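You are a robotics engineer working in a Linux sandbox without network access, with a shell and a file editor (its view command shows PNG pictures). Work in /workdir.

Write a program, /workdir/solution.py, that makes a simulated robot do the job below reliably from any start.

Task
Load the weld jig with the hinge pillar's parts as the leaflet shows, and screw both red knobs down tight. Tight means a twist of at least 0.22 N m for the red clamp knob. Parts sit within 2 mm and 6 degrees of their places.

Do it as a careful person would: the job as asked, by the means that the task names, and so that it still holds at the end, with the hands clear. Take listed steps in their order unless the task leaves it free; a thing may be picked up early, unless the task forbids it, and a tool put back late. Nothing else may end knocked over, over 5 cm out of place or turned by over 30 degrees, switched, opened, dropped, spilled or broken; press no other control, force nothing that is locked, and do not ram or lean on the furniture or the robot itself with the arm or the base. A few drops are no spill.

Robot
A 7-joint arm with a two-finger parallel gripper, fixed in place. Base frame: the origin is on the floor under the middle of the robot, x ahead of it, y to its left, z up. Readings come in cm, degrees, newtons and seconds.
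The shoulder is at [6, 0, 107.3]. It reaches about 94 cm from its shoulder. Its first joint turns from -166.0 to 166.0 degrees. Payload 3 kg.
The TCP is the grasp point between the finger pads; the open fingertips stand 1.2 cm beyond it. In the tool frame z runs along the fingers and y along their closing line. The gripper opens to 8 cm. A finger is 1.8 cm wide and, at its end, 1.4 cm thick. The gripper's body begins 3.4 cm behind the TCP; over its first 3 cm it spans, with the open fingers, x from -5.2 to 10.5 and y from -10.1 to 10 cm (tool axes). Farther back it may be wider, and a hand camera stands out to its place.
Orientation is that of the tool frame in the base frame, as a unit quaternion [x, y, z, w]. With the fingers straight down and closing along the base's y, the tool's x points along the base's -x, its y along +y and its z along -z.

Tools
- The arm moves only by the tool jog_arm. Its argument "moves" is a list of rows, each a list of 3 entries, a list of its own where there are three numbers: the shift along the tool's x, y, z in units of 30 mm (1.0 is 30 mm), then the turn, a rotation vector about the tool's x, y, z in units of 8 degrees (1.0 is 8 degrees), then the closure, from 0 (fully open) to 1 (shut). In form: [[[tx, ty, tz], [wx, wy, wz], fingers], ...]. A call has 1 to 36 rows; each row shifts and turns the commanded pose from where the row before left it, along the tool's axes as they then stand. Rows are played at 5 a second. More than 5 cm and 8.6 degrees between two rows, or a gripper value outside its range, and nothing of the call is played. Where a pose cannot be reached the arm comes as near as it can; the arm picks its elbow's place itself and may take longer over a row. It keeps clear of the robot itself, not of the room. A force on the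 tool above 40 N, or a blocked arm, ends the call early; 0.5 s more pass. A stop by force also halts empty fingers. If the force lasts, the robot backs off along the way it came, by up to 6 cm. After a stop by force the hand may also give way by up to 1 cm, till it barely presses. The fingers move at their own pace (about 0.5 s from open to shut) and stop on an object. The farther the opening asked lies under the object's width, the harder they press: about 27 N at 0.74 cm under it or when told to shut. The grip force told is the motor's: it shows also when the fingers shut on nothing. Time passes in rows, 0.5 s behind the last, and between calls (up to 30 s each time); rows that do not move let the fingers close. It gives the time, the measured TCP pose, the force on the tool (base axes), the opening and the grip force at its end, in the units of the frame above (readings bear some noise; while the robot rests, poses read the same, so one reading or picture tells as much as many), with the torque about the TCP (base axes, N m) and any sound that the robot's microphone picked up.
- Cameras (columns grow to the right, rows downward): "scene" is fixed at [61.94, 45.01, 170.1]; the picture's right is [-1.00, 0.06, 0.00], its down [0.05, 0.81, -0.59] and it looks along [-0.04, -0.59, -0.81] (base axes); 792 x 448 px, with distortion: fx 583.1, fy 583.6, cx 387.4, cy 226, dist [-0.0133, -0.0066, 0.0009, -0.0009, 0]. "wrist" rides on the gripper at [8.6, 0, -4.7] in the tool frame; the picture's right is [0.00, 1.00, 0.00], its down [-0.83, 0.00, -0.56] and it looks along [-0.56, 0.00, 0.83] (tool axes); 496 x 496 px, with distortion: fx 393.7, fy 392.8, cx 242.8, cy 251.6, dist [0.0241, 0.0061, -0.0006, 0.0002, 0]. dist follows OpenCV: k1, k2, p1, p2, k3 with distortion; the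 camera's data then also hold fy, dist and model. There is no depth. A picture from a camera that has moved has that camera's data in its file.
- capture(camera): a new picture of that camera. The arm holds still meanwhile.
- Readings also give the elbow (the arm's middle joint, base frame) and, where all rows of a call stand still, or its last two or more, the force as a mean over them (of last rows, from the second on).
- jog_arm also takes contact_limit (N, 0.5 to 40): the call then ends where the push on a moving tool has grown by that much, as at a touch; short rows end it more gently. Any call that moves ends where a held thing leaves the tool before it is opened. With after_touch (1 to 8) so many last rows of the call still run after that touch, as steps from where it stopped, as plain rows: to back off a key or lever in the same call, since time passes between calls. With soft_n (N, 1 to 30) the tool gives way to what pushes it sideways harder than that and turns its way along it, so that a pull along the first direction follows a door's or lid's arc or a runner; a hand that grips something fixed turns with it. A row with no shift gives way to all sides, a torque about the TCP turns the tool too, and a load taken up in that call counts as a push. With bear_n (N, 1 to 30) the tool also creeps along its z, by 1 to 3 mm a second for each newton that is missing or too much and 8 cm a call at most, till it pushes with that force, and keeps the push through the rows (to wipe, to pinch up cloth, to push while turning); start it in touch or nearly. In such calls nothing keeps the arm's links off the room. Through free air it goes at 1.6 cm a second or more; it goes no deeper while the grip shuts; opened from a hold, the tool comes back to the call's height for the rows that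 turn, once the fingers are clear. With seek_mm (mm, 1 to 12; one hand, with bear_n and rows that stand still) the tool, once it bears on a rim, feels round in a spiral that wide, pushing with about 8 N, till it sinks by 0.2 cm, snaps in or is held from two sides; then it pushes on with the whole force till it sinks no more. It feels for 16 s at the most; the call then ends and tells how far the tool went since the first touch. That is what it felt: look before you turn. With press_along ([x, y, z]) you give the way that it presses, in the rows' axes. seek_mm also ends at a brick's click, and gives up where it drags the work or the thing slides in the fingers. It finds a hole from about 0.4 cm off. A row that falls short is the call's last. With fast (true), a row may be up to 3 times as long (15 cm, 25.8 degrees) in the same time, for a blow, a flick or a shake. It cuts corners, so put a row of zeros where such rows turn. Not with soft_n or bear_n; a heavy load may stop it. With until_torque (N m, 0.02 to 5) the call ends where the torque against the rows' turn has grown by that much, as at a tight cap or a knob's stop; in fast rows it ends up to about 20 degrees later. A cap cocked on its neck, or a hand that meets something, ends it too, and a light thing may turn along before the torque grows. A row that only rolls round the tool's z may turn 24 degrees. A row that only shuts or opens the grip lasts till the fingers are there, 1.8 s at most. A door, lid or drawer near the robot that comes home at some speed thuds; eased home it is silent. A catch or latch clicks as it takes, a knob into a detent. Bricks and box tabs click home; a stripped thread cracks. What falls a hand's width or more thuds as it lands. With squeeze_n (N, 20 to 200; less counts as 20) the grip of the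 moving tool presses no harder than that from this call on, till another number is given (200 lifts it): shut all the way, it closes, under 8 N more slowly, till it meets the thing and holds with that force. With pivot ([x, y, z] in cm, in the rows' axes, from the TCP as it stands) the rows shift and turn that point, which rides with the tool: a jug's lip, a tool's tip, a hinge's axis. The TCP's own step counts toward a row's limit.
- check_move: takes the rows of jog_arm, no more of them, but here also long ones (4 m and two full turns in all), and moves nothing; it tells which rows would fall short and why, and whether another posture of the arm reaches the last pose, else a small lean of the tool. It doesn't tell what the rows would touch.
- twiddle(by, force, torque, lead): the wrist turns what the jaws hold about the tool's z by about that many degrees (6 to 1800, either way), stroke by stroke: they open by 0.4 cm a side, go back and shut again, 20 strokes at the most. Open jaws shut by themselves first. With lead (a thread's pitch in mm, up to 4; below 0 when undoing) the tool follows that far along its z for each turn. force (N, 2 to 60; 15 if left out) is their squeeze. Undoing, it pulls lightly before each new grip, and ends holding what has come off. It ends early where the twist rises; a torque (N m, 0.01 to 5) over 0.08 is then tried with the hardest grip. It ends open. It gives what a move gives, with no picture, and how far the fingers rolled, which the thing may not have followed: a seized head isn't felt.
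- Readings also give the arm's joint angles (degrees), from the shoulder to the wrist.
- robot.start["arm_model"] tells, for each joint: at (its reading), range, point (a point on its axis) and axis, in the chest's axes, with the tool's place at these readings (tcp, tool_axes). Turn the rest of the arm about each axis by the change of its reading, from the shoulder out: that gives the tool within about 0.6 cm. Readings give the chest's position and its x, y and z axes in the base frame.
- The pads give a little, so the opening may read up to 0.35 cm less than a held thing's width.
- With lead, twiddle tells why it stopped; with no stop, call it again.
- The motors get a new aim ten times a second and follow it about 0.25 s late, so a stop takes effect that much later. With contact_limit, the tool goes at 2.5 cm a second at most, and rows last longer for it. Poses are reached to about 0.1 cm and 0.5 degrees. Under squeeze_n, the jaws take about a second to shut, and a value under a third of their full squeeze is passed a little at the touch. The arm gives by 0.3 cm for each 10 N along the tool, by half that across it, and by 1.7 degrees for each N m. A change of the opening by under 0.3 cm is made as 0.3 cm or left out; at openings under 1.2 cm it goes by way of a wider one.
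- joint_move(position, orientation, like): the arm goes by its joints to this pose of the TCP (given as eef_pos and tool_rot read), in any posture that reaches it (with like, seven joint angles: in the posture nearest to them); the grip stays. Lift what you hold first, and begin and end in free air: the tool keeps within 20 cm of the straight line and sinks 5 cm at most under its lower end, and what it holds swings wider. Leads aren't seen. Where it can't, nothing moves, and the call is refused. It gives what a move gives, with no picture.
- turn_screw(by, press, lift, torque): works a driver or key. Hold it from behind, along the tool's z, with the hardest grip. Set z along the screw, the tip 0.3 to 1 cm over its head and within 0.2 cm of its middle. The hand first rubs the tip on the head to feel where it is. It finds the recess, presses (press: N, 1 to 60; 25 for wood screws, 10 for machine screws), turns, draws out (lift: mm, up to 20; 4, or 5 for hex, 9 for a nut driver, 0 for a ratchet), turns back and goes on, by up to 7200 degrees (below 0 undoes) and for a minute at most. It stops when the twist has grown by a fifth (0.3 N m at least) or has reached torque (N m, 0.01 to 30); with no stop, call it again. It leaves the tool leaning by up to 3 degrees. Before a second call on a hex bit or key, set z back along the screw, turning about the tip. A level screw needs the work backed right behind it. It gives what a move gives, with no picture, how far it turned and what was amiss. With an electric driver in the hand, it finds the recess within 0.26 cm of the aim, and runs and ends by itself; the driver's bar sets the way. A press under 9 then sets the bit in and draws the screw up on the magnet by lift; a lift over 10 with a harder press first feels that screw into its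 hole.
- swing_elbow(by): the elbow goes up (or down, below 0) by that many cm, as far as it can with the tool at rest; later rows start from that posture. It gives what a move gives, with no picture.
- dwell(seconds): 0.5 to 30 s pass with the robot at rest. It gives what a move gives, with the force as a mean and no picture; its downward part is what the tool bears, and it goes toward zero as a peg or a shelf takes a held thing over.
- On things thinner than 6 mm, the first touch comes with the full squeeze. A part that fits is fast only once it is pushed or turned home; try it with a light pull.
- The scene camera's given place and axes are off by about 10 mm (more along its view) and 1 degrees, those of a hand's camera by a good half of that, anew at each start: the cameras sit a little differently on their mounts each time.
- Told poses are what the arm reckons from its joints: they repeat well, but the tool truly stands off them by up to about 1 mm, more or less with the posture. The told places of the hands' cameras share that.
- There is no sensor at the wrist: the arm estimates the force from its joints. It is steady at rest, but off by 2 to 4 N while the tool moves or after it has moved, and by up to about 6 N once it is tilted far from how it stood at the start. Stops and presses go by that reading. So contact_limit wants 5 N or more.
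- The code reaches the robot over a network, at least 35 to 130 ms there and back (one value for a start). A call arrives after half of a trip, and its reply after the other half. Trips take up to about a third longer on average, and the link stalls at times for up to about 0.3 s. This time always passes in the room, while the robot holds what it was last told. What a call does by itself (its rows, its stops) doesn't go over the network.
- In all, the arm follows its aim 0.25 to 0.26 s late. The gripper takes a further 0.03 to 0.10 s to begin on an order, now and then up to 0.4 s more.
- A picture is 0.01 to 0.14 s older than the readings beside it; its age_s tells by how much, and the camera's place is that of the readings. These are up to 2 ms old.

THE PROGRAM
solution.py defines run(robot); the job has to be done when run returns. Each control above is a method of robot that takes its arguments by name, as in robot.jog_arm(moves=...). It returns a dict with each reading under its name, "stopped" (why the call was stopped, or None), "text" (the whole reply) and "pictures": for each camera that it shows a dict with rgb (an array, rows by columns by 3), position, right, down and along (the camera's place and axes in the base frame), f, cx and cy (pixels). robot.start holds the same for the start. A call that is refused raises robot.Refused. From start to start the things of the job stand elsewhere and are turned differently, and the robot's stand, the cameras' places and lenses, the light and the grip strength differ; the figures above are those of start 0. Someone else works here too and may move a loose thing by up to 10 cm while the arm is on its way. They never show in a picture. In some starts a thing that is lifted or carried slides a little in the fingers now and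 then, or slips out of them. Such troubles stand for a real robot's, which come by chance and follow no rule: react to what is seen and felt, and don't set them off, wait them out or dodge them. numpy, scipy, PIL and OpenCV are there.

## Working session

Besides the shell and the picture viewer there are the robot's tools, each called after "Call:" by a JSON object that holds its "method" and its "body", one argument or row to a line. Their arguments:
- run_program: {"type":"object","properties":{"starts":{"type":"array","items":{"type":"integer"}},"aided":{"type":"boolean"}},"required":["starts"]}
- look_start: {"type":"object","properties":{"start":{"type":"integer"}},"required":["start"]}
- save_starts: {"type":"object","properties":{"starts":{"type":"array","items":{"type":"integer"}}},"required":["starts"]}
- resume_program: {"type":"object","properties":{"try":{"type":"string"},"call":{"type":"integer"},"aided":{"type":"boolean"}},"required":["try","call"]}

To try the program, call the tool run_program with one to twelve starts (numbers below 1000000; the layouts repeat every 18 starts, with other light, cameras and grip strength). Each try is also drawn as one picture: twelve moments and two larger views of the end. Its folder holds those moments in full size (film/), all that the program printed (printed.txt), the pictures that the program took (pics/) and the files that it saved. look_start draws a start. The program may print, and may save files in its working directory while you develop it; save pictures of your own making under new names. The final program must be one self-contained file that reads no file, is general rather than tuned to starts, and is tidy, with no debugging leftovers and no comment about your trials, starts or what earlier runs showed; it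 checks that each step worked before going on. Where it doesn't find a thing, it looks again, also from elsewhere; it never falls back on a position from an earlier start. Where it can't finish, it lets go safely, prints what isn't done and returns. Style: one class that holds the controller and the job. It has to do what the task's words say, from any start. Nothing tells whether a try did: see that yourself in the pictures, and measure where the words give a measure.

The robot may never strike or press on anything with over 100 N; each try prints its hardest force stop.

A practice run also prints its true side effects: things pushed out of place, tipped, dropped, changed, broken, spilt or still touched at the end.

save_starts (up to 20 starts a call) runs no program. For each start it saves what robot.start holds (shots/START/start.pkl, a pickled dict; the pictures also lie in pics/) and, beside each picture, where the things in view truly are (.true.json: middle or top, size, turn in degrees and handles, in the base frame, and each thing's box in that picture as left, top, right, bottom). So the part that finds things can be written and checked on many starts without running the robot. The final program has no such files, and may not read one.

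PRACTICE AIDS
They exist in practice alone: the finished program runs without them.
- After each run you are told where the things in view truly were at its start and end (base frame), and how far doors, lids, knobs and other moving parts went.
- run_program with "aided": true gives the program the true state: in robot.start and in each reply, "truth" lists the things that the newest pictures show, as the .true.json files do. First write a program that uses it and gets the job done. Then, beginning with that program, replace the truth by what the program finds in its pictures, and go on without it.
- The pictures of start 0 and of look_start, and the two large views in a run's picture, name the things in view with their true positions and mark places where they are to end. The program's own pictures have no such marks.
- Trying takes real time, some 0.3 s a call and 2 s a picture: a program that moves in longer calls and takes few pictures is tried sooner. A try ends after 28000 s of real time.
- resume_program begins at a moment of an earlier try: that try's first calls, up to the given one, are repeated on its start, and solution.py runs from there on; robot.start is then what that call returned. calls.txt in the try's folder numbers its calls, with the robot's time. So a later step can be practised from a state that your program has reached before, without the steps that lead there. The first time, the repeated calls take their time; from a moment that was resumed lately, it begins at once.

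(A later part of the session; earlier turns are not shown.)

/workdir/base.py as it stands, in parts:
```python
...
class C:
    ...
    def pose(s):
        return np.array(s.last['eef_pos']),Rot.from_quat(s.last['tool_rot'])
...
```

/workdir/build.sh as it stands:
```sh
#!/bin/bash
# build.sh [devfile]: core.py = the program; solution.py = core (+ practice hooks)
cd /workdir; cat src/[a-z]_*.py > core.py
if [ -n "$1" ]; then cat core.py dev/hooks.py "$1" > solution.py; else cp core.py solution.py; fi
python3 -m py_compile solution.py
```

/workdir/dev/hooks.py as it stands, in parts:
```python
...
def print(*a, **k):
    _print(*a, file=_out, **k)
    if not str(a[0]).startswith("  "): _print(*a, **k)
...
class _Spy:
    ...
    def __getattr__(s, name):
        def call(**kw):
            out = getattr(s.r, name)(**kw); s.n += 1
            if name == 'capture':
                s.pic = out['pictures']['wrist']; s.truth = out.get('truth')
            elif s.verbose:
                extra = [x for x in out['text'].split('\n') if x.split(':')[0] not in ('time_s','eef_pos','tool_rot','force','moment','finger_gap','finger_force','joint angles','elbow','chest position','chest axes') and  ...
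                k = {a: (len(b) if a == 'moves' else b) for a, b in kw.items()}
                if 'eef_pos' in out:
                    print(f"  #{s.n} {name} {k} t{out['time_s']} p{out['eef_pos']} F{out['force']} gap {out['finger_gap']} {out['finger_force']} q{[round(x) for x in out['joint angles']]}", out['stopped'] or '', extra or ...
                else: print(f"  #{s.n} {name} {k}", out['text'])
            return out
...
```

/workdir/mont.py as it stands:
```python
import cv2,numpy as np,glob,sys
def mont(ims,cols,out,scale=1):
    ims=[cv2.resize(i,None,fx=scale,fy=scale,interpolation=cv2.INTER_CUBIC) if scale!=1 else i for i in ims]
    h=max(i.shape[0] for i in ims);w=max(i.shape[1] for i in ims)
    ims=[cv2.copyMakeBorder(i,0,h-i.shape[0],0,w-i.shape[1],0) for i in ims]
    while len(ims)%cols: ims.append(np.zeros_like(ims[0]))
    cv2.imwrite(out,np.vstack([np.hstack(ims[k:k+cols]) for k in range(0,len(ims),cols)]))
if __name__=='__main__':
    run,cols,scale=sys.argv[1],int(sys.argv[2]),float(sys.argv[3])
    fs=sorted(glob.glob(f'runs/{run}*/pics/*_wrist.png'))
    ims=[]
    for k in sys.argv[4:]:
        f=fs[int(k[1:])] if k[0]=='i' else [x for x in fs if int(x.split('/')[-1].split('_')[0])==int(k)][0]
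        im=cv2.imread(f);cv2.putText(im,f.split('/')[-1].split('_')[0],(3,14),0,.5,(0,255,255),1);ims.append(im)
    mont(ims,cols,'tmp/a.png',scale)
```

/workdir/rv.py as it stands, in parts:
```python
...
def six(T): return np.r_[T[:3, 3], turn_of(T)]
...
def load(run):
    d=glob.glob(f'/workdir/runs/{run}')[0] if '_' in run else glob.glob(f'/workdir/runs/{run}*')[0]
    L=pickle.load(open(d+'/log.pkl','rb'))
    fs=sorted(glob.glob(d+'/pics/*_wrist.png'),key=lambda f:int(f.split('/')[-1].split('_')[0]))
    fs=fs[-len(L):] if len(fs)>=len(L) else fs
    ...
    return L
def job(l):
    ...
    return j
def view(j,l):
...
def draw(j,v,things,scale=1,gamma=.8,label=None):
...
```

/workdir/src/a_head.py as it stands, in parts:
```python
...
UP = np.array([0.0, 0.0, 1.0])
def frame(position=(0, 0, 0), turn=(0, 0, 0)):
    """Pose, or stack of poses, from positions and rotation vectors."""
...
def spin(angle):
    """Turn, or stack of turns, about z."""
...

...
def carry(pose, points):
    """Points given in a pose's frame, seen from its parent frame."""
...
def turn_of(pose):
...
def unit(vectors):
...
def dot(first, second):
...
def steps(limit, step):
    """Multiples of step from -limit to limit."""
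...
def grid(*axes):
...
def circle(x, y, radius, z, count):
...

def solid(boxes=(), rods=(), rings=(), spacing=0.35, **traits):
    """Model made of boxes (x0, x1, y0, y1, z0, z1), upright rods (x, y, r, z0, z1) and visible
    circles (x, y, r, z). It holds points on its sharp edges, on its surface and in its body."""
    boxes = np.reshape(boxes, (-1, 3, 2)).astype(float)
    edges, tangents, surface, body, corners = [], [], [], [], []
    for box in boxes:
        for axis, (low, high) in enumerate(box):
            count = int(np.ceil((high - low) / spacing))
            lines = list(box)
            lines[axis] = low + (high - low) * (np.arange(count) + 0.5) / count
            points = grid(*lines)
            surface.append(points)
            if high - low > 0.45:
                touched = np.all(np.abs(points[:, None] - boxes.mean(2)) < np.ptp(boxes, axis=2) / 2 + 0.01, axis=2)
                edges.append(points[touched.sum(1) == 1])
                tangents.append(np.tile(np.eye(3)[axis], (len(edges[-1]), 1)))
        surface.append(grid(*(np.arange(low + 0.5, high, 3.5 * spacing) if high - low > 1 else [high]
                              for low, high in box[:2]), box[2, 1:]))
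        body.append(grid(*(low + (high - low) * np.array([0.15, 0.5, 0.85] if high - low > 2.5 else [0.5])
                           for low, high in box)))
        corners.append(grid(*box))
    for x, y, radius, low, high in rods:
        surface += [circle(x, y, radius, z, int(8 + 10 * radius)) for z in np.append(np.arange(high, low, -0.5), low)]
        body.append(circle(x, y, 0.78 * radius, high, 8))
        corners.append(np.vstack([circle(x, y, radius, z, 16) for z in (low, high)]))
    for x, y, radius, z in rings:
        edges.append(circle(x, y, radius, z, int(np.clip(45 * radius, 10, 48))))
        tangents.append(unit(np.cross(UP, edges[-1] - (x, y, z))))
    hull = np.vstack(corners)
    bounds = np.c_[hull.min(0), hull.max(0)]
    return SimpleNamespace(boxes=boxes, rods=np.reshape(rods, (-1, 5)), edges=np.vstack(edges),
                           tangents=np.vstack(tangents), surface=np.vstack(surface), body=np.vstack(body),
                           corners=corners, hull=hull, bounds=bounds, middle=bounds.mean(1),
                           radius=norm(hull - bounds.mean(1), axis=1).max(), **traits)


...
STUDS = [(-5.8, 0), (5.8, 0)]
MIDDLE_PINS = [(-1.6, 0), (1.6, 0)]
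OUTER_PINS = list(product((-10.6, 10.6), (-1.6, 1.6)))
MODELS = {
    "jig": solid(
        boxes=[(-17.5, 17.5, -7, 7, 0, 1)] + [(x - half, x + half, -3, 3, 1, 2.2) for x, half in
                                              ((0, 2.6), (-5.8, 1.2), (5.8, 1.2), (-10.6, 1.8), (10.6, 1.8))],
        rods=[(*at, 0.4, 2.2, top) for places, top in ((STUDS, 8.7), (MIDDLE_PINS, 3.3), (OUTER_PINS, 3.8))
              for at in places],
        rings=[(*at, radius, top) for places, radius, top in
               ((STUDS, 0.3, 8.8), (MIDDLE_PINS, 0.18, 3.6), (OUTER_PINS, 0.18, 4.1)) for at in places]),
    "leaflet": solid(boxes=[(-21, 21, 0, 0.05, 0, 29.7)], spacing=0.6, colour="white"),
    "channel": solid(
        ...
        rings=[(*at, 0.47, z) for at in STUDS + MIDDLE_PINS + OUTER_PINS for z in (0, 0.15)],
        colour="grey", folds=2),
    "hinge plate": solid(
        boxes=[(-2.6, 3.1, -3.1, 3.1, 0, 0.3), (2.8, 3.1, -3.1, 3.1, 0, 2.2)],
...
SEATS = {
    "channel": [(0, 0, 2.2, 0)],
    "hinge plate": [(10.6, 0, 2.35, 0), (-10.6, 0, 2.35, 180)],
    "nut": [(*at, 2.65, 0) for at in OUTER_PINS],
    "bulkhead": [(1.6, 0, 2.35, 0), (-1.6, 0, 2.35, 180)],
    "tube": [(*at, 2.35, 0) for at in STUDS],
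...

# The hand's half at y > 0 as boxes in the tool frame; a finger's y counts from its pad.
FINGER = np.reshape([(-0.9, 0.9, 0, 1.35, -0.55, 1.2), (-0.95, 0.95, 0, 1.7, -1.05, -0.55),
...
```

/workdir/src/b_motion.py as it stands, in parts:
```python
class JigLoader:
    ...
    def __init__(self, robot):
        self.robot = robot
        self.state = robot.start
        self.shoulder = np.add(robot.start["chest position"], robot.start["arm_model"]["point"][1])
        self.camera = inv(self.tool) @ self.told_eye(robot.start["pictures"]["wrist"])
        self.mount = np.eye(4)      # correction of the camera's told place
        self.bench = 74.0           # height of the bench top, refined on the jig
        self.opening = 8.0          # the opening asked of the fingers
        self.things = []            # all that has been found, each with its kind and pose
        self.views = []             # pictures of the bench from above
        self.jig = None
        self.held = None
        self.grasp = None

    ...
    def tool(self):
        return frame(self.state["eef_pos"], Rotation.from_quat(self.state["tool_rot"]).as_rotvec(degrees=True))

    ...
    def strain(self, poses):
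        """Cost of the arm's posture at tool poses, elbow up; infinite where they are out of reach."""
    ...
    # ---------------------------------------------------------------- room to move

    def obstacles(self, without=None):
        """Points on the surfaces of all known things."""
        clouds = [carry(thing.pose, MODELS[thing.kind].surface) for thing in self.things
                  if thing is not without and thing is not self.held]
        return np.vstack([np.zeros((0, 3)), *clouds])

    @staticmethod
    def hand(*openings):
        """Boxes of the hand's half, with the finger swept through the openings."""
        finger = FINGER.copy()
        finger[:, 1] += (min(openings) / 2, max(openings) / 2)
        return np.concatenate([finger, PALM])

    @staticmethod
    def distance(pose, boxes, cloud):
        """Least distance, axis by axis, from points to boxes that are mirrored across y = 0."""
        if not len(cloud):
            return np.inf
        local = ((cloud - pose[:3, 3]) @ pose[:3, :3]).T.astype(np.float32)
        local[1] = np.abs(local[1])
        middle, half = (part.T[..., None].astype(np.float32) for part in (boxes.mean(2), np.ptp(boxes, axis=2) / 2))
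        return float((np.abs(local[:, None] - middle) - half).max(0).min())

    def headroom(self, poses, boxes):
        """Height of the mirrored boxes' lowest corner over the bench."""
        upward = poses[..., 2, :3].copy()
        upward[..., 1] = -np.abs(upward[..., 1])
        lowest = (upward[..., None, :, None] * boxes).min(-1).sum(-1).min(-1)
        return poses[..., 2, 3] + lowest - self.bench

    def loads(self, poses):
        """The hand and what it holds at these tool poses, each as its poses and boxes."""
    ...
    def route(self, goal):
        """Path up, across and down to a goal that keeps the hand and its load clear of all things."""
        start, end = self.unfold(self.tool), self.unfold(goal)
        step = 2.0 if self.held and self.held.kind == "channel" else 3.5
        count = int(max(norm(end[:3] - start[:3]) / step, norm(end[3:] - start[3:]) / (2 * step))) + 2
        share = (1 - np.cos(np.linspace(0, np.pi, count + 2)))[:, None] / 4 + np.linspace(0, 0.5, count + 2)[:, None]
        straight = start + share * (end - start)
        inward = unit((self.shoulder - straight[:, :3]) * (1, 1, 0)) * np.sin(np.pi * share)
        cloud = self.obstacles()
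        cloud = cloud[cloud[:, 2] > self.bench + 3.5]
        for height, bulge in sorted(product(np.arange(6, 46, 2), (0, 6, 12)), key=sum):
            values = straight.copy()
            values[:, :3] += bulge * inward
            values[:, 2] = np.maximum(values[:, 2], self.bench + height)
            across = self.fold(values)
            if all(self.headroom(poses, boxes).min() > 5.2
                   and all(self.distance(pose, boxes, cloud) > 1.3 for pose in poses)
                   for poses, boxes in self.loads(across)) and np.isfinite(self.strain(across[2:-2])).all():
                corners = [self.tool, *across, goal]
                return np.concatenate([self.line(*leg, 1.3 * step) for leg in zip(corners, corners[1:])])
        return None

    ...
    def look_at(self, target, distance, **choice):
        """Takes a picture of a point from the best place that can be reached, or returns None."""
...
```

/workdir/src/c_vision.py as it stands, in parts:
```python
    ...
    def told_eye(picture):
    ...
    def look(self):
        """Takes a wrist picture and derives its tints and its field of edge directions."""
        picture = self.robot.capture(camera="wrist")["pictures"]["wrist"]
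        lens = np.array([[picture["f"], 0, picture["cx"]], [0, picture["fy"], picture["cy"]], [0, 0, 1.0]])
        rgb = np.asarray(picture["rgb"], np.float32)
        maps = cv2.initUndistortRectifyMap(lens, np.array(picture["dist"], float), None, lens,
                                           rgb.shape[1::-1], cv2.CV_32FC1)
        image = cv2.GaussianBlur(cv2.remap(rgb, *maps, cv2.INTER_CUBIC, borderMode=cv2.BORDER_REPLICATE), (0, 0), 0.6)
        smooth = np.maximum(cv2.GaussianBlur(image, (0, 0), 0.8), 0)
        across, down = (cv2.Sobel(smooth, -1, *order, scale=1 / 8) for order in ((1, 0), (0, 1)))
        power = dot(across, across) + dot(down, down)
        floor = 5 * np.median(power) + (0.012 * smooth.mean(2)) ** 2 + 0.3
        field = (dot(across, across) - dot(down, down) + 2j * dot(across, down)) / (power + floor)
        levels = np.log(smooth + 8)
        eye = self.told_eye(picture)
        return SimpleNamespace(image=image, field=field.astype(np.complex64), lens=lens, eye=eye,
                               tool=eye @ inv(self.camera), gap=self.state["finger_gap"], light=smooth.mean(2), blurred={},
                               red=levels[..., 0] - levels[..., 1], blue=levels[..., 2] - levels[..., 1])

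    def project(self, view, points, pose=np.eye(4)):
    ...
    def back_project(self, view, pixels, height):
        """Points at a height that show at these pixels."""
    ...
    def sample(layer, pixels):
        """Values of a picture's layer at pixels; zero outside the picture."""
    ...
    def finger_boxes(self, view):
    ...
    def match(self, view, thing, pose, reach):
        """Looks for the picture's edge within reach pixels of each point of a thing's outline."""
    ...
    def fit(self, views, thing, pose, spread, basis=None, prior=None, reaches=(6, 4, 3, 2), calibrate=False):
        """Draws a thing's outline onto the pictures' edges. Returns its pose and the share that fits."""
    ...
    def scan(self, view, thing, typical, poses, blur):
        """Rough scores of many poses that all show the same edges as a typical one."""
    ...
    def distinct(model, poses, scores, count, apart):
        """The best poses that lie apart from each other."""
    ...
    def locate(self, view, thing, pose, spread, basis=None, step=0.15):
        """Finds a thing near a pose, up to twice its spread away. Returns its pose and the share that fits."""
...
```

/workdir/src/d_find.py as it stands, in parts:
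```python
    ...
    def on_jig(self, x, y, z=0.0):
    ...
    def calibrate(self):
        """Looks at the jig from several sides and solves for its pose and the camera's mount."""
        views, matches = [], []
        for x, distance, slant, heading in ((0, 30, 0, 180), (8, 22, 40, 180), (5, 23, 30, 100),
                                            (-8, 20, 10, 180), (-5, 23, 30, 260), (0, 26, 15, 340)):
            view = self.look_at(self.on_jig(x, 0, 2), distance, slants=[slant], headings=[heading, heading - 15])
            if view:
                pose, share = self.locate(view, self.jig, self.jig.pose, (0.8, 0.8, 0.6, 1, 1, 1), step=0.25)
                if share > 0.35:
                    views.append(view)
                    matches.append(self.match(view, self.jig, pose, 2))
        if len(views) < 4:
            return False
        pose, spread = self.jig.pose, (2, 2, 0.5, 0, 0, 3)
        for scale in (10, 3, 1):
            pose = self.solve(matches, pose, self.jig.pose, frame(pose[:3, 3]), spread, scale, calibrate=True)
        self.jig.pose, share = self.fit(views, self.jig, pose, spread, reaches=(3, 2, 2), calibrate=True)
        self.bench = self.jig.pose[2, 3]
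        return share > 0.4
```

```bash
cd /workdir; python3 - <<'E'
from rv import *
from scipy.optimize import least_squares
for s in (0,3,10):
    L=load(f'009_start{s}')
    j=job(L[-1]);E=[];T=[]
    for l in L:
        j.state=l['state'];T.append(j.tool);E.append(j.told_eye(l['pic']))
    E=np.array(E);T=np.array(T)
    def res(x,mode):
        C=j.camera@frame(x[:3],x[3:6]);P=T.copy()
        if mode: P=frame(x[6:9]+T[:,:3,3],x[9:12])@frame(-T[:,:3,3])@T
        D=inv(P@C)@E
        return np.c_[D[:,:3,3],turn_of(D)*.2].ravel()
    for mode in (0,1):
        r=least_squares(res,np.zeros(12),args=(mode,));print(s,mode,r.x,r.fun.reshape(-1,6).std(0)*[1,1,1,5,5,5], (j.camera@frame(r.x[:3],r.x[3:6]))[:3,3])
    print(r.fun.reshape(-1,6)*[1,1,1,5,5,5])
print(L[0]['pic'])
E
```

```text
0 0 [-0.049  0.017  0.004 -0.05   0.037  0.007  0.     0.     0.     0.     0.     0.   ] [0.067 0.033 0.028 0.077 0.044 0.046] [ 8.563  0.011 -4.766]
0 1 [-0.065 -0.013  0.041 -0.055  0.028 -0.042  0.027  0.076  0.039  0.041  0.052 -0.049] [0.016 0.015 0.019 0.039 0.047 0.042] [ 8.568 -0.005 -4.718]
[[ 0.003  0.003  0.016  0.043 -0.103  0.014]
 [-0.007 -0.019 -0.014 -0.072 -0.006  0.046]
 [ 0.023  0.006  0.006  0.023 -0.045 -0.048]
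 [-0.013  0.028  0.006 -0.023 -0.005 -0.079]
 [-0.014  0.014  0.03  -0.005 -0.015  0.057]
 [-0.026  0.003 -0.03   0.072  0.094 -0.018]
 [-0.002  0.003 -0.005 -0.003  0.053 -0.023]
 [ 0.027  0.    -0.002  0.044 -0.018  0.061]
 [ 0.021 -0.029  0.026 -0.03  -0.045 -0.021]
 [ 0.002  0.008  0.    -0.014 -0.025  0.017]
 [-0.017 -0.012 -0.04   0.024  0.025 -0.069]
 [-0.013  0.016  0.003  0.007  0.011 -0.011]
 [-0.011 -0.022 -0.02  -0.075  0.064  0.039]
 [ 0.015 -0.003  0.018 -0.003  0.01   0.021]
 [ 0.012  0.004  0.004  0.013  0.005  0.013]]
3 0 [ 0.059 -0.044 -0.04   0.089 -0.036 -0.063  0.     0.     0.     0.     0.     0.   ] [0.087 0.042 0.023 0.089 0.049 0.046] [ 8.828 -0.013 -4.59 ]
3 1 [ 0.066 -0.028 -0.04   0.098 -0.025 -0.063  0.056 -0.077 -0.     0.053 -0.062  0.001] [0.013 0.012 0.021 0.038 0.032 0.042] [ 8.815 -0.006 -4.6  ]
[[-0.017  0.006 -0.006 -0.011 -0.041 -0.065]
 [ 0.003 -0.021  0.013  0.043  0.018  0.009]
 [-0.006  0.012  0.002 -0.009 -0.032 -0.018]
 [-0.006 -0.008  0.049 -0.079 -0.007 -0.016]
 [-0.013  0.018 -0.033  0.012  0.02   0.007]
 [ 0.002 -0.018 -0.017  0.001 -0.011  0.076]
 [ 0.02   0.009 -0.036 -0.042 -0.015  0.048]
 [ 0.01   0.012  0.019 -0.008  0.022  0.04 ]
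 [ 0.02  -0.021  0.005 -0.027 -0.023  0.018]
 [ 0.025  0.01  -0.011  0.022  0.034 -0.032]
 [-0.003 -0.002  0.019  0.084  0.045 -0.011]
 [-0.014  0.     0.01  -0.02   0.023  0.005]
 [-0.006  0.005 -0.009  0.034  0.035  0.028]
 [-0.015 -0.003 -0.007 -0.002 -0.068 -0.089]]
10 0 [-0.026 -0.088 -0.036 -0.015 -0.019  0.055  0.     0.     0.     0.     0.     0.   ] [0.09  0.061 0.027 0.042 0.056 0.062] [ 8.554 -0.006 -4.767]
10 1 [-0.032 -0.13  -0.002 -0.009  0.02  -0.085  0.109  0.031  0.049 -0.006 -0.026 -0.147] [0.018 0.012 0.015 0.034 0.051 0.061] [ 8.569 -0.012 -4.715]
[[-0.03  -0.003  0.016  0.032  0.063  0.066]
 [-0.01   0.023  0.03   0.028  0.108  0.032]
 [ 0.019  0.004 -0.004 -0.044 -0.05  -0.012]
 [-0.005  0.006 -0.    -0.049  0.061 -0.061]
 [ 0.002 -0.001 -0.012  0.033 -0.011 -0.001]
 [-0.005  0.011  0.003 -0.009  0.014 -0.064]
 [ 0.003 -0.009  0.013  0.03  -0.004  0.026]
 [ 0.014 -0.025 -0.022 -0.036  0.022  0.127]
 [ 0.006 -0.017 -0.019  0.006 -0.081  0.028]
 [ 0.041 -0.002 -0.001  0.008 -0.008  0.067]
 [-0.012  0.004  0.019  0.063 -0.02  -0.024]
 [ 0.002  0.002 -0.004 -0.056  0.04   0.032]
 [-0.007  0.013  0.012  0.01  -0.022 -0.057]
 [ 0.017 -0.013 -0.02  -0.022 -0.081 -0.039]
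 [-0.034  0.006 -0.01   0.007 -0.031 -0.119]]
{'position': array([ 46.14,   7.04, 127.15]), 'right': array([-0.174,  0.985,  0.001]), 'down': array([0.951, 0.168, 0.259]), 'along': array([ 0.255,  0.046, -0.966]), 'f': 393.7, 'cx': 242.8, 'cy': 251.6, 'fy': 392.8, 'dist': array([ 0.024,  0.006, -0.001,  0.   ,  0.   ]), 'model': 'radial', 'age_s': 0.016}
```

```bash
cd /workdir; python3 - <<'E'
from rv import *
from scipy.optimize import least_squares
for s in (0,3,10):
    L=load(f'009_start{s}')
    j=job(L[-1]);M=[]
    for l in L[-14:]:
        v=view(j,l);p2,sh2=j.fit([v],j.jig,j.jig.pose,(1,1,1,2,2,2))
        if sh2>.5: M.append(j.match(v,j.jig,p2,2))
    def res(x,free):
        x=x*free;r=[]
        for m in M:
            P=m.points*[1+x[14]/100,1+x[15]/100,1]
            X=carry(inv(m.view.eye@j.mount@frame(x[:3],x[3:6]))@frame(x[6:9])@j.jig.pose@spin(x[9]),P)
            u=X[:,:2]/X[:,2:];r2=(u*u).sum(1,keepdims=True);u=u*(1+x[11]*r2)*(1+x[10]/100)
            px=u*np.diag(m.view.lens)[:2]+m.view.lens[:2,2]+x[12:14]
            r.append(m.weight*dot(px-m.found,m.normals))
        return np.concatenate(r)
    for free in ([1]*10+[0]*6,[1]*11+[0]*5,[1]*12+[0]*4,[1]*14+[0]*2,[1]*16):
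        r=least_squares(res,np.zeros(16),args=(np.array(free),),loss='cauchy',f_scale=.4);print(s,r.x,round(r.cost,1),np.median(np.abs(r.fun)).round(3))
print(repr(L[3]['pic']['right'].tolist()),L[3]['pic']['dist'].tolist(),L[3]['state']['tool_rot'])
E
```

```text
0 [ 0.002  0.009 -0.014  0.018 -0.016  0.051 -0.004 -0.004  0.01  -0.042  0.     0.     0.     0.     0.     0.   ] 464.3 0.296
0 [ 0.003 -0.005  0.055 -0.005 -0.014  0.05  -0.004 -0.003  0.008 -0.037 -0.24   0.     0.     0.     0.     0.   ] 460.2 0.286
0 [ 0.003 -0.005  0.055 -0.005 -0.014  0.05  -0.004 -0.003  0.008 -0.037 -0.238 -0.     0.     0.     0.     0.   ] 460.2 0.285
0 [ 0.002 -0.008  0.048  0.19  -0.087  0.045 -0.005 -0.004 -0.001 -0.035 -0.214  0.003 -0.536 -1.387  0.     0.   ] 456.9 0.286
0 [ 0.003  0.015  0.106  0.115 -0.143  0.043 -0.009 -0.007  0.03  -0.041 -0.147 -0.002 -0.92  -0.675 -0.199 -0.749] 368.3 0.225
3 [ 0.008  0.06  -0.009  0.104 -0.008 -0.047  0.006  0.012  0.018  0.049  0.     0.     0.     0.     0.     0.   ] 560.7 0.334
3 [ 0.008  0.063 -0.025  0.108 -0.01  -0.047  0.006  0.012  0.017  0.047  0.066  0.     0.     0.     0.     0.   ] 560.4 0.337
3 [ 0.007  0.065 -0.033  0.113 -0.006 -0.047  0.005  0.013  0.019  0.044  0.034  0.003  0.     0.     0.     0.   ] 560.0 0.339
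3 [-0.003  0.04   0.024  0.375 -0.211 -0.046  0.008  0.007 -0.005  0.045 -0.076  0.005 -1.618 -2.054  0.     0.   ] 542.2 0.323
3 [-0.014  0.052  0.088  0.254 -0.166 -0.043  0.003  0.002  0.051  0.049 -0.019 -0.002 -1.468 -1.169 -0.299 -0.918] 424.9 0.241
10 [-0.008 -0.002  0.021  0.012  0.024 -0.013 -0.    -0.    -0.017  0.027  0.     0.     0.     0.     0.     0.   ] 449.5 0.281
10 [-0.008 -0.008  0.052  0.003  0.026 -0.013 -0.001 -0.    -0.017  0.03  -0.108  0.     0.     0.     0.     0.   ] 448.4 0.276
10 [-0.008 -0.008  0.052  0.003  0.026 -0.013 -0.001 -0.    -0.017  0.03  -0.107 -0.     0.     0.     0.     0.   ] 448.4 0.276
10 [-0.013 -0.018  0.058  0.103 -0.048 -0.011 -0.002  0.    -0.027  0.029 -0.092 -0.    -0.615 -0.811  0.     0.   ] 445.1 0.273
10 [-0.01  -0.007  0.129  0.027 -0.008 -0.005  0.    -0.001  0.003  0.055 -0.127 -0.003 -0.295 -0.245 -0.157 -0.788] 347.8 0.202
[0.6366, 0.7712, 0.0037] [0.0241, 0.0061, -0.0006, 0.0002, 0.0] [0.338, 0.94, 0.014, -0.034]
```

```bash
cd /workdir; python3 - <<'E'
from rv import *
from scipy.optimize import least_squares
sets=[]
for s in (0,3,10):
    L=load(f'009_start{s}')
    j=job(L[-1]);M=[]
    for l in L[-12:]:
        v=view(j,l);p2,sh2=j.fit([v],j.jig,j.jig.pose,(1,1,1,2,2,2))
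        if sh2>.5: M.append(j.match(v,j.jig,p2,2))
    sets.append((j,M))
names='Ltop Wtop Htop Lbot Wbot bx by bz studz pinz nutz studx nutx nuty'.split()
def basis(P):
    B=np.zeros((len(P),3,len(names)));x,y,z=P.T;ax,ay=np.abs(x),np.abs(y);sx,sy=np.sign(x),np.sign(y)
    top=np.isclose(z,1);bot=z<.99;blk=np.isclose(z,2.2)|((z>1)&(z<2.2))
    B[:,0,0]=top*sx*np.isclose(ax,17.5);B[:,1,1]=top*sy*np.isclose(ay,7);B[:,2,2]=top
    B[:,0,3]=bot*sx*np.isclose(ax,17.5);B[:,1,4]=bot*sy*np.isclose(ay,7)
    B[:,0,5]=blk*sx*(np.isclose(ax,2.6)*1+np.isclose(ax,7)+np.isclose(ax,12.4)-np.isclose(ax,4.6)-np.isclose(ax,8.8));B[:,1,6]=blk*sy*np.isclose(ay,3);B[:,2,7]=np.isclose(z,2.2)
    hi=z>2.21
    B[:,2,8]=np.isclose(z,8.8);B[:,2,9]=np.isclose(z,3.6)&(ax<3);B[:,2,10]=np.isclose(z,4.1)&(ax>9)
    B[:,0,11]=hi*sx*(np.abs(ax-5.8)<1);B[:,0,12]=hi*sx*(ax>9);B[:,1,13]=hi*sy*(ax>9)
    return B
for j,M in sets:
    for m in M: m.B=basis(m.points)
def res(x,use):
    r=[]
    for i,(j,M) in enumerate(sets):
        y=x[len(names)+10*i:][:10]
        for m in M:
            X=carry(inv(m.view.eye@j.mount@frame(y[:3],y[3:6]))@frame(y[6:9])@j.jig.pose@spin(y[9]),m.points+use*m.B@x[:len(names)])
            r.append(m.weight*dot(X[:,:2]/X[:,2:]*np.diag(m.view.lens)[:2]+m.view.lens[:2,2]-m.found,m.normals))
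    return np.concatenate(r+[x[:len(names)]*3])
r=least_squares(res,np.zeros(len(names)+30),args=(1,),loss='cauchy',f_scale=.4);print(dict(zip(names,r.x.round(3).tolist())),np.median(np.abs(r.fun)))
print(r.x[len(names):].reshape(3,10)); print([j.bench for j,M in sets])
E
```

```text
{'Ltop': -0.035, 'Wtop': -0.048, 'Htop': -0.006, 'Lbot': -0.154, 'Wbot': -0.047, 'bx': -0.015, 'by': -0.007, 'bz': 0.033, 'studz': 0.095, 'pinz': 0.016, 'nutz': 0.114, 'studx': 0.002, 'nutx': 0.008, 'nuty': 0.001} 0.20596406369352782
[[ 0.     0.036  0.029  0.054 -0.017  0.047 -0.007 -0.011  0.028 -0.049]
 [-0.031  0.06   0.02   0.099  0.064 -0.03   0.003  0.004  0.03   0.045]
 [-0.019 -0.001  0.062  0.001  0.048 -0.009  0.001 -0.003 -0.011  0.047]]
[np.float64(73.90101906210724), np.float64(73.89355541265529), np.float64(74.04940880659217)]
```

```bash
cd /workdir; python3 - <<'E'
s=open('src/a_head.py').read()
s=s.replace("def solid(boxes=(), rods=(), rings=(), spacing=0.35, **traits):","def solid(boxes=(), rods=(), rings=(), spacing=0.35, mesh=0.4, **traits):")
s=s.replace("np.arange(low + 0.5, high, 3.5 * spacing) if high - low > 1 else [high]","np.arange(low + 0.3, high, mesh) if high - low > 0.5 else [high]")
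s=s.replace("""        tangents.append(unit(np.cross(UP, edges[-1] - (x, y, z))))
""","""        tangents.append(unit(np.cross(UP, edges[-1] - (x, y, z))))
        surface.append(circle(x, y, radius, z, 8))
""")
s=s.replace("boxes=[(-17.5, 17.5, -7, 7, 0, 1)]","boxes=[(-17.46, 17.46, -6.95, 6.95, 0, 0.98)]").replace("-3, 3, 1, 2.2) for x, half in","-3, 3, 0.98, 2.2) for x, half in")
s=s.replace("((STUDS, 8.7), (MIDDLE_PINS, 3.3), (OUTER_PINS, 3.8))","((STUDS, 8.78), (MIDDLE_PINS, 3.2), (OUTER_PINS, 3.8))")
s=s.replace("((STUDS, 0.3, 8.8), (MIDDLE_PINS, 0.18, 3.6), (OUTER_PINS, 0.18, 4.1)) for at in places]),","((STUDS, 0.3, 8.88), (MIDDLE_PINS, 0.18, 3.6), (OUTER_PINS, 0.18, 4.2)) for at in places],\n        mesh=1.2),")
s=s.replace('spacing=0.6, colour="white"),','spacing=0.6, mesh=1.2),')
s=s.replace("""0.15)],
        colour="grey", folds=2),""","""0.15)],
        mesh=1.2, colour="grey", folds=2),""")
s=s.replace("""2.55)],
        colour="grey", folds=2),""","""2.55)],
        mesh=0.8, colour="grey", folds=2),""")
s=s.replace("# The hand's half","""# Height over its seat at which a part meets the tips of its pins.
ENTRY = {"channel": 6.7, "hinge plate": 1.85, "nut": 1.55, "bulkhead": 1.25, "tube": 6.55,
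         "closing plate": 2.35, "saddle": 1.4, "bridge": 2.1, "knob": 1.0}

# Faces to grip: the axis to close along, their middle, half length and half height, and the opening on them.
# The channel is too wide for the fingers, so they are spread inside it.
GRIPS = {
    "channel": [("y", (0, 0, 2.25), 0.6, 0.7, 4.6)],
    "hinge plate": [("x", (2.95, 0, 1.3), 3.1, 0.9, 0.3)],
    "nut": [("y", (0, 0, 0.72), 0.25, 0.5, 1.6)],
    "bulkhead": [("x", (1.4, 0, 1.45), 3.4, 1.15, 0.2)],
    "tube": [("y", (0, 0, 2.1), 0.25, 2.1, 1.8)],
    "closing plate": [("y", (0, 0, 0.85), 4, 0.6, 4.16)],
    "saddle": [("y", (0, 0, 0.9), 1.7, 0.6, 4.7)],
    "bridge": [("x", (0, 0, 2.05), 5, 0.55, 2.2)],
    "knob": [("y", (0, 0, 1.65), 0.25, 0.55, 3.4)],
}

# The hand's half""")
open('src/a_head.py','w').write(s)

s=open('src/b_motion.py').read()
s=s.replace("""        self.state = robot.start
""","""        self.state = robot.start
        self.bias = np.zeros(3)     # offset of the tool's readings from the camera's
""")
s=s.replace("""return frame(self.state["eef_pos"], Rotation""","""return frame(self.state["eef_pos"] + self.bias, Rotation""")
a=s.index("    @staticmethod\n    def distance"); b=s.index("    def headroom")
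s=s[:a]+'''    @staticmethod
    def distances(poses, boxes, points):
        """Distance, axis by axis, of each point from boxes that are mirrored across y = 0, at each pose."""
        local = np.moveaxis((points - poses[..., None, :3, 3]) @ poses[..., :3, :3], -1, 0).astype(np.float32)
        local[1] = np.abs(local[1])
        least = np.full(local.shape[1:], np.inf, np.float32)
        for middle, half in zip(boxes.mean(2).tolist(), (np.ptp(boxes, axis=2) / 2).tolist()):
            apart = [np.abs(local[axis] - middle[axis]) - half[axis] for axis in range(3)]
            least = np.minimum(least, np.maximum(np.maximum(apart[0], apart[1]), apart[2]))
        return least

    def distance(self, poses, boxes, points):
        return self.distances(poses, boxes, points).min(initial=np.inf)

'''+s[b:]
s=s.replace("""            if all(self.headroom(poses, boxes).min() > 5.2
                   and all(self.distance(pose, boxes, cloud) > 1.3 for pose in poses)
                   for poses, boxes in self.loads(across)) and np.isfinite(self.strain(across[2:-2])).all():
""","""            if np.isfinite(self.strain(across[2:-2])).all() and all(
                    self.headroom(poses, boxes).min() > 5.2 and self.distance(poses, boxes, cloud) > 1.3
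                    for poses, boxes in self.loads(across)):
""")
open('src/b_motion.py','w').write(s)

s=open('src/c_vision.py').read()
s=s.replace("tool=eye @ inv(self.camera), gap","tool=eye @ inv(self.camera), reading=self.tool, gap")
open('src/c_vision.py','w').write(s)

s=open('src/d_find.py').read()
s=s.replace("""        self.bench = self.jig.pose[2, 3]
        return share > 0.4
""","""        self.bench = self.jig.pose[2, 3]
        eyes, readings = np.array([view.eye for view in views]), np.array([view.reading for view in views])
        rates = np.vstack([np.c_[reading[:3, :3], np.eye(3)] for reading in readings] + [np.c_[np.zeros((3, 3)), 0.3 * np.eye(3)]])
        offsets = np.linalg.lstsq(rates, np.r_[(eyes - readings)[:, :3, 3].ravel(), 0, 0, 0], rcond=None)[0]
        turn = Rotation.from_matrix((inv(readings) @ eyes)[:, :3, :3]).mean().as_rotvec(degrees=True)
        self.camera, self.bias = frame(offsets[:3], turn), self.bias + offsets[3:]
        around = self.project(views[0], grid(steps(16, 0.5), (-8.5, -8, 8, 8.5), [0]), self.jig.pose)
        self.tint = [np.median(self.sample(layer, around)) for layer in (views[0].red, views[0].blue)]
        return share > 0.4

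    def find_leaflet(self):
        \"\"\"Finds the leaflet that stands behind the jig, to keep clear of it.\"\"\"
        leaflet = SimpleNamespace(kind="leaflet", seat=None)
        for distance, slants in ((58, (30, 40)), (66, (20, 45))):
            view = self.look_at(self.on_jig(0, 26, 8), distance, slants=slants, headings=[180])
            if view:
                foot = self.jig.pose @ frame((0, 22, 0))
                leaflet.pose, share = self.locate(view, leaflet, foot @ frame(turn=(-27, 0, 0)),
                                                  (6, 5, 0, 2, 0, 7), foot, step=0.5)
                if share > 0.45:
                    self.things.append(leaflet)
                    return

    def mask(self, view, colour):
        \"\"\"Pixels that have a colour, judged against the bench's tint.\"\"\"
        red, blue = view.red - self.tint[0], view.blue - self.tint[1]
        return {"bench": (red < 0.12) & (np.abs(blue) < 0.12),
                "grey": (red + blue > 0.16) & (red > 0.06) & (red < 0.36),
                "brown": (red > 0.24) & (red < 0.7) & (blue > -0.2) & (blue < 0.14),
                "yellow": (red > 0.08) & (blue < -0.12),
                "red": (red > 0.45) & (blue > -0.12)}[colour].astype(np.uint8)

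    def unexplained(self, view):
        \"\"\"Pixels over the bench that show neither the fingers nor a known thing.\"\"\"
        green = cv2.morphologyEx(self.mask(view, "bench"), cv2.MORPH_OPEN, np.ones((9, 9)))
        area = np.zeros_like(green)
        if green.any():
            cv2.fillConvexPoly(area, cv2.convexHull(cv2.findNonZero(green)), 1)
        area = cv2.dilate(area, np.ones((41, 41)))
        shapes = [(view.tool, grid(*box)) for box in self.finger_boxes(view)]
        shapes += [(thing.pose, corners) for thing in self.things for corners in MODELS[thing.kind].corners]
        for pose, corners in shapes:
            if carry(inv(view.eye) @ pose, corners)[:, 2].min() > 1:
                outline = cv2.convexHull(np.rint(self.project(view, corners, pose)).astype(np.int32))
                cv2.fillConvexPoly(area, outline, 0)
                cv2.polylines(area, [outline], True, 0, 3)
        return area

    def detect(self, view, kind, rests=(np.eye(4),)):
        \"\"\"Adds the parts of a kind that lie on the bench in a picture, in one of the given attitudes.\"\"\"
        model, probe = MODELS[kind], SimpleNamespace(kind=kind)
        mask = cv2.morphologyEx(self.mask(view, model.colour) & self.unexplained(view), cv2.MORPH_OPEN, np.ones((2, 2)))
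        scale = view.lens[0, 0] / (view.eye[2, 3] - self.bench)
        step = 0.15 + 0.03 * model.radius
        _, labels, boxes, _ = cv2.connectedComponentsWithStats(cv2.dilate(mask, np.ones((3, 3))))
        for left, top, width, height, area in boxes[1:]:
            if area < 0.2 * scale ** 2 * np.prod(np.sort(np.ptp(model.bounds, axis=1))[:2]):
                continue
            pixels = grid(np.arange(left, left + width, step * scale), np.arange(top, top + height, step * scale))
            poses, scores = [np.zeros((0, 4, 4))], [np.zeros(0)]
            for rest in rests:
                mark = model.body.mean(0)
                marks = self.back_project(view, pixels, self.bench + carry(rest, mark[None])[0, 2])
                period = 360 / model.folds if rest[2, 2] ** 2 > 0.99 else 360
                for turn in spin(np.arange(0, period, max(15 * (period == 15), np.degrees(1.5 * step / model.radius)))):
                    attitude = turn @ rest
                    trials = frame(marks - carry(attitude, mark[None])) @ attitude
                    cover = self.sample(mask, self.project(view, model.body, trials)).mean(1)
                    trials, cover = trials[cover > 0.7], cover[cover > 0.7]
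                    if len(trials):
                        poses.append(trials)
                        scores.append(self.scan(view, probe, trials[len(trials) // 2], trials, 1.5) + 0.3 * cover)
            poses, scores = np.concatenate(poses), np.concatenate(scores)
            scores[scores < 0.45] = -np.inf
            fits = [self.fit([view], probe, pose, (0.5, 0.5, 0, 0, 0, 8), reaches=(4, 3, 2))
                    for pose in self.distinct(model, poses, scores, 4, 3 * step)]
            for pose, share in sorted(fits, key=lambda fit: -fit[1]):
                if share > 0.5 and not self.occupied(kind, pose):
                    self.things.append(SimpleNamespace(kind=kind, pose=pose, share=share, seat=None))

    def occupied(self, kind, pose):
        \"\"\"Whether a part at this pose would overlap a known thing.\"\"\"
        model = MODELS[kind]
        return any(self.distance(pose, model.bounds[None], carry(other.pose, MODELS[other.kind].surface)) < -0.2
                   for other in self.things if other is not self.held)

    def loose(self, kind):
        return [thing for thing in self.things if thing.kind == kind and thing.seat is None]

    def detect_all(self, views):
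        for kind in sorted(SEATS, key=lambda kind: -np.prod(np.ptp(MODELS[kind].bounds, axis=1)[:2])):
            for view in views:
                self.detect(view, kind)
""")
open('src/d_find.py','w').write(s)
E
./build.sh; cat > t_det.py <<'E'
from rv import *
import time
ims=[]
for s in sys.argv[1:]:
    L=load(s)
    j=job(L[-1]);j.things=j.things[:1];V=[view(j,l) for l in L[-12:]]
    around = j.project(V[1], grid(steps(16, 0.5), (-8.5, -8, 8, 8.5), [0]), j.jig.pose)
    j.tint = [np.median(j.sample(layer, around)) for layer in (V[1].red, V[1].blue)]
    j.look_at=lambda *a,**k:V[0]
    t=time.time();j.find_leaflet();print(s,j.tint,'leaflet',six(inv(j.jig.pose)@j.things[-1].pose),time.time()-t)
    t=time.time();j.detect_all(V[-5:]);print(time.time()-t,[(t.kind,round(t.share,2)) for t in j.things[2:]])
    ims+=[draw(j,v,j.things,.66) for v in V[:1]+V[-5:]]
mont(ims,6,'tmp/a.png')
E
python3 t_det.py 009_start0 009_start3 009_start10
```

```text
009_start0 [np.float32(-0.16913366), np.float32(-0.1576767)] leaflet [  2.03   22.593   0.    -28.735  -0.364   1.516] 0.9272043704986572
19.881228923797607 [('channel', 0.89), ('closing plate', 0.9), ('hinge plate', 0.77), ('hinge plate', 0.68), ('saddle', 0.76), ('saddle', 0.75), ('saddle', 0.75), ('bridge', 0.76), ('bridge', 0.67), ('bulkhead', 0.72), ('bulkhead', 0.75), ('knob', 0.87), ('knob', 0.89), ('nut', 0.77), ('nut', 0.72), ('nut', 0.74), ('nut', 0.78), ('tube', 0.87), ('tube', 0.8)]
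009_start3 [np.float32(-0.12186694), np.float32(-0.1396265)] leaflet [ -1.191  24.715   0.002 -26.059   1.641  -6.825] 0.9779248237609863
19.35951590538025 [('channel', 0.94), ('closing plate', 0.93), ('hinge plate', 0.81), ('hinge plate', 0.75), ('saddle', 0.73), ('bridge', 0.74), ('bridge', 0.78), ('bulkhead', 0.73), ('bulkhead', 0.71), ('knob', 0.83), ('knob', 0.93), ('nut', 0.76), ('nut', 0.76), ('nut', 0.76), ('nut', 0.76), ('tube', 0.88), ('tube', 0.86)]
009_start10 [np.float32(-0.17358589), np.float32(-0.16290212)] leaflet [ -0.758  25.428  -0.    -27.869  -0.123   0.512] 0.6961805820465088
17.935518503189087 [('channel', 0.92), ('closing plate', 0.84), ('hinge plate', 0.72), ('hinge plate', 0.71), ('saddle', 0.78), ('saddle', 0.77), ('saddle', 0.77), ('bridge', 0.8), ('bridge', 0.64), ('bulkhead', 0.77), ('bulkhead', 0.77), ('knob', 0.7), ('knob', 0.73), ('nut', 0.77), ('nut', 0.77), ('nut', 0.79), ('nut', 0.79), ('tube', 0.65), ('tube', 0.73)]
```

View /workdir/tmp/a.png

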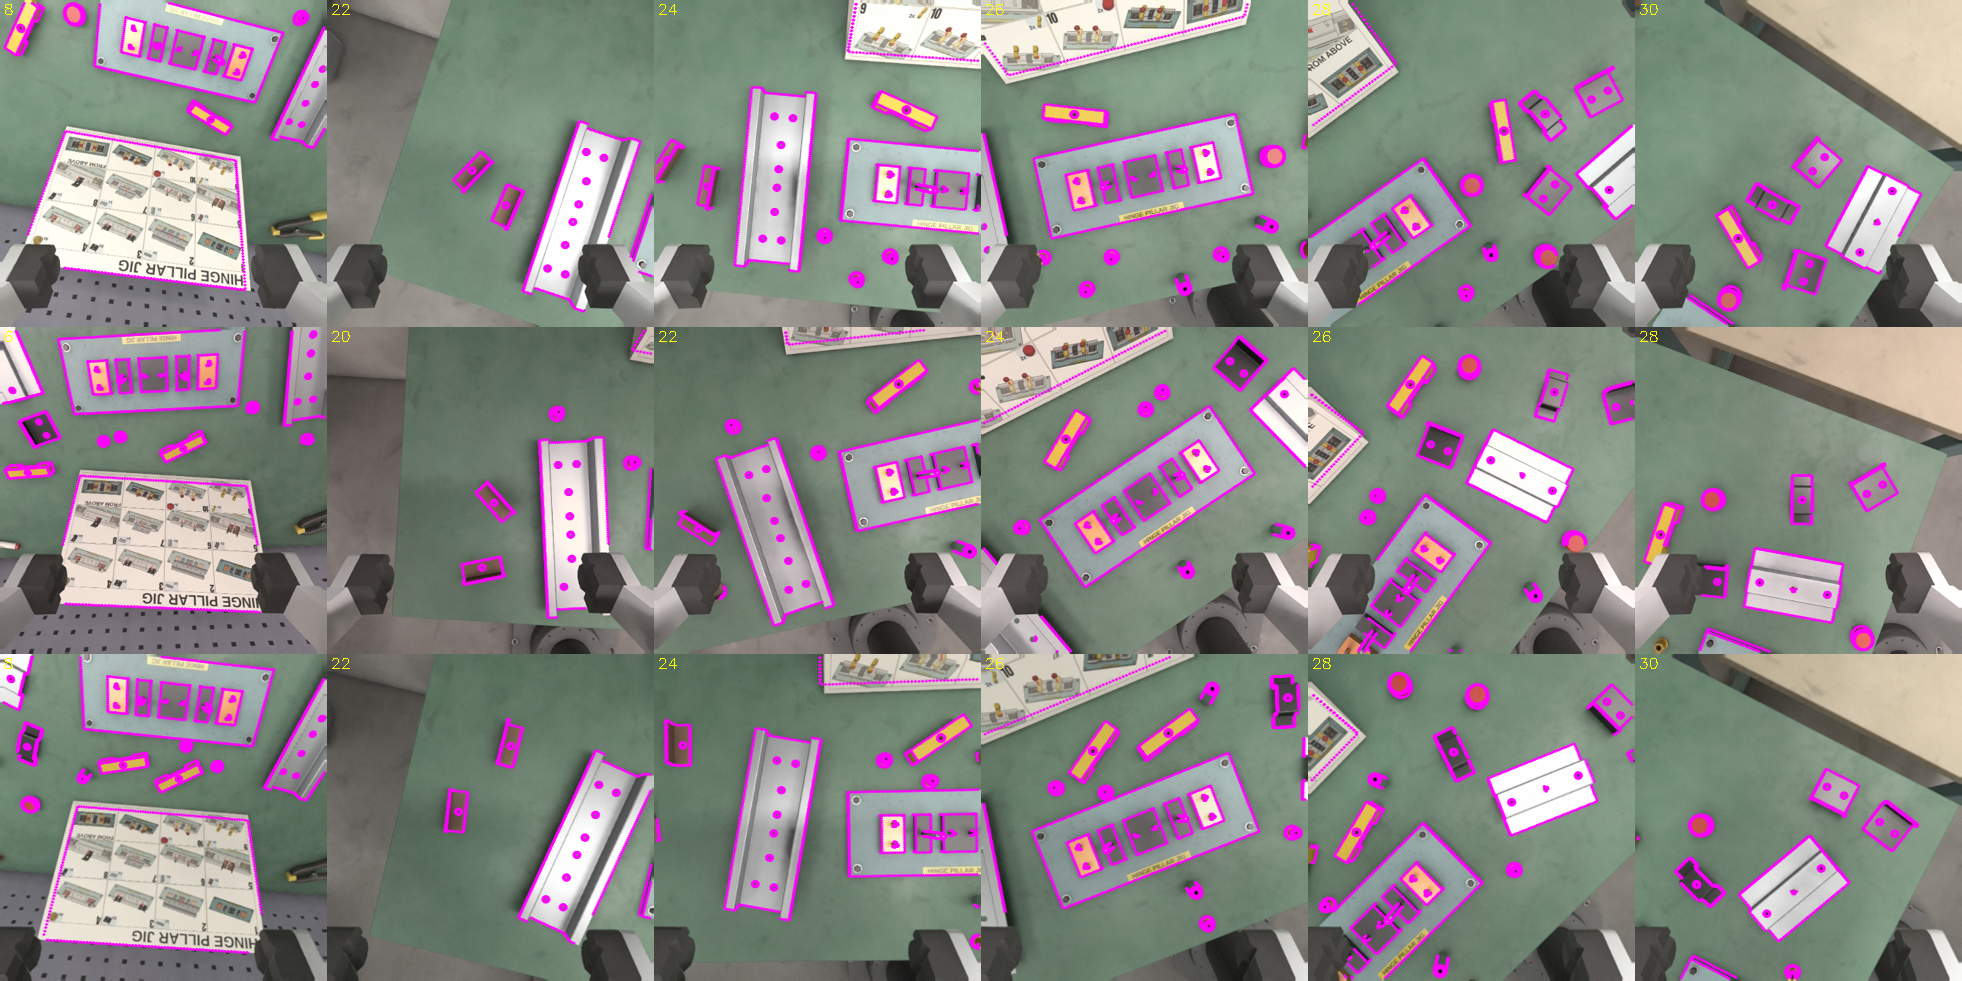

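```bash
cd /workdir; python3 - <<'E'
from rv import *
for s in ('009_start0','009_start3','009_start10'):
    L=load(s)
    j=job(L[-1]);j.things=j.things[:1];V=[view(j,l) for l in L[-12:]]
    t=SimpleNamespace(kind='leaflet');foot = j.jig.pose @ frame((0, 22, 0));out=[]
    for W,H in product((21,21.25,21.5,21.75,22),(30,30.4,30.8,31.2,31.6)):
        MODELS['leaflet']=solid(boxes=[(-W, W, 0, 0.05, 0, H)], spacing=0.6, mesh=1.2)
        p,sh=j.locate(V[0], t, foot @ frame(turn=(-27, 0, 0)),(2, 3, 0, 2, 0, 5), foot, step=0.5)
        p,sh=j.fit([V[0]]+V[-5:],t,p,(2,2,.3,3,0,3),frame(p[:3,3],turn_of(foot)),reaches=(8,6,4,3,2))
        out.append((round(sh,3),W,H,six(inv(j.jig.pose)@p)))
    for o in sorted(out,key=lambda o:-o[0])[:3]: print(o)
E
python3 -m cProfile -s cumtime t_det.py 009_start0 | head -30
```

```text
(0.976, 21, 30, array([  1.581,  20.909,   0.748, -30.241,  -0.326,   1.44 ]))
(0.941, 21, 30.4, array([  1.588,  21.119,   0.245, -28.65 ,  -0.36 ,   1.41 ]))
(0.889, 21, 30.8, array([  1.594,  21.325,  -0.227, -26.975,  -0.325,   1.432]))
(0.931, 21, 30.4, array([ -1.834,  22.935,   0.288, -28.095,   1.745,  -6.906]))
(0.889, 21, 30.8, array([ -1.825,  23.125,  -0.098, -25.714,   1.618,  -6.969]))
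(0.876, 21.25, 30.4, array([ -1.85 ,  23.066,   0.042, -30.045,   1.684,  -7.124]))
(0.919, 21, 30.4, array([ -0.084,  23.883,   0.17 , -28.144,  -0.143,   0.608]))
(0.91, 21.25, 30.4, array([ -0.058,  23.943,   0.054, -29.775,  -0.154,   0.643]))
(0.874, 21, 30.8, array([ -0.105,  24.156,  -0.383, -26.577,  -0.158,   0.595]))
009_start0 [np.float32(-0.16913366), np.float32(-0.1576767)] leaflet [  2.03   22.593   0.    -28.735  -0.364   1.516] 0.9347822666168213
20.300817728042603 [('channel', 0.89), ('closing plate', 0.9), ('hinge plate', 0.77), ('hinge plate', 0.68), ('saddle', 0.76), ('saddle', 0.75), ('saddle', 0.75), ('bridge', 0.76), ('bridge', 0.67), ('bulkhead', 0.72), ('bulkhead', 0.75), ('knob', 0.87), ('knob', 0.89), ('nut', 0.77), ('nut', 0.72), ('nut', 0.74), ('nut', 0.78), ('tube', 0.87), ('tube', 0.8)]
         4054678 function calls (4039973 primitive calls) in 23.285 seconds

   Ordered by: cumulative time

   ncalls  tottime  percall  cumtime  percall filename:lineno(function)
    380/1    0.005    0.000   23.286   23.286 {built-in method builtins.exec}
        1    0.000    0.000   23.286   23.286 t_det.py:1(<module>)
        1    0.001    0.001   20.301   20.301 core.py:754(detect_all)
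       45    0.704    0.016   20.300    0.451 core.py:713(detect)
    14117    5.522    0.000    9.892    0.001 core.py:438(project)
      894    0.033    0.000    4.718    0.005 core.py:576(scan)
    44789    4.131    0.000    4.234    0.000 core.py:38(carry)
     7250    2.616    0.000    4.059    0.001 core.py:448(sample)
     1404    0.259    0.000    2.707    0.002 core.py:476(outline)
       56    0.004    0.000    1.764    0.031 __init__.py:1(<module>)
       95    0.005    0.000    1.696    0.018 core.py:563(fit)
    58136    1.439    0.000    1.439    0.000 {method 'reduce' of 'numpy.ufunc' objects}
     7105    0.794    0.000    1.169    0.000 core.py:18(frame)
     1278    0.135    0.000    1.110    0.001 core.py:509(agreement)
    62953    0.058    0.000    1.097    0.000 fromnumeric.py:51(_wrapfunc)
      384    0.105    0.000    1.051    0.003 core.py:513(match)
    14942    0.040    0.000    1.040    0.000 fromnumeric.py:2241(clip)
    14942    0.016    0.000    0.976    0.000 {method 'clip' of 'numpy.ndarray' objects}
     3757    0.456    0.000    0.965    0.000 core.py:455(screened)
    14942    0.882    0.000    0.960    0.000 _methods.py:98(_clip)
        1    0.000    0.000    0.934    0.934 core.py:675(find_leaflet)
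        1    0.010    0.010    0.934    0.934 core.py:598(locate)
       45    0.022    0.000    0.875    0.019 core.py:697(unexplained)
```

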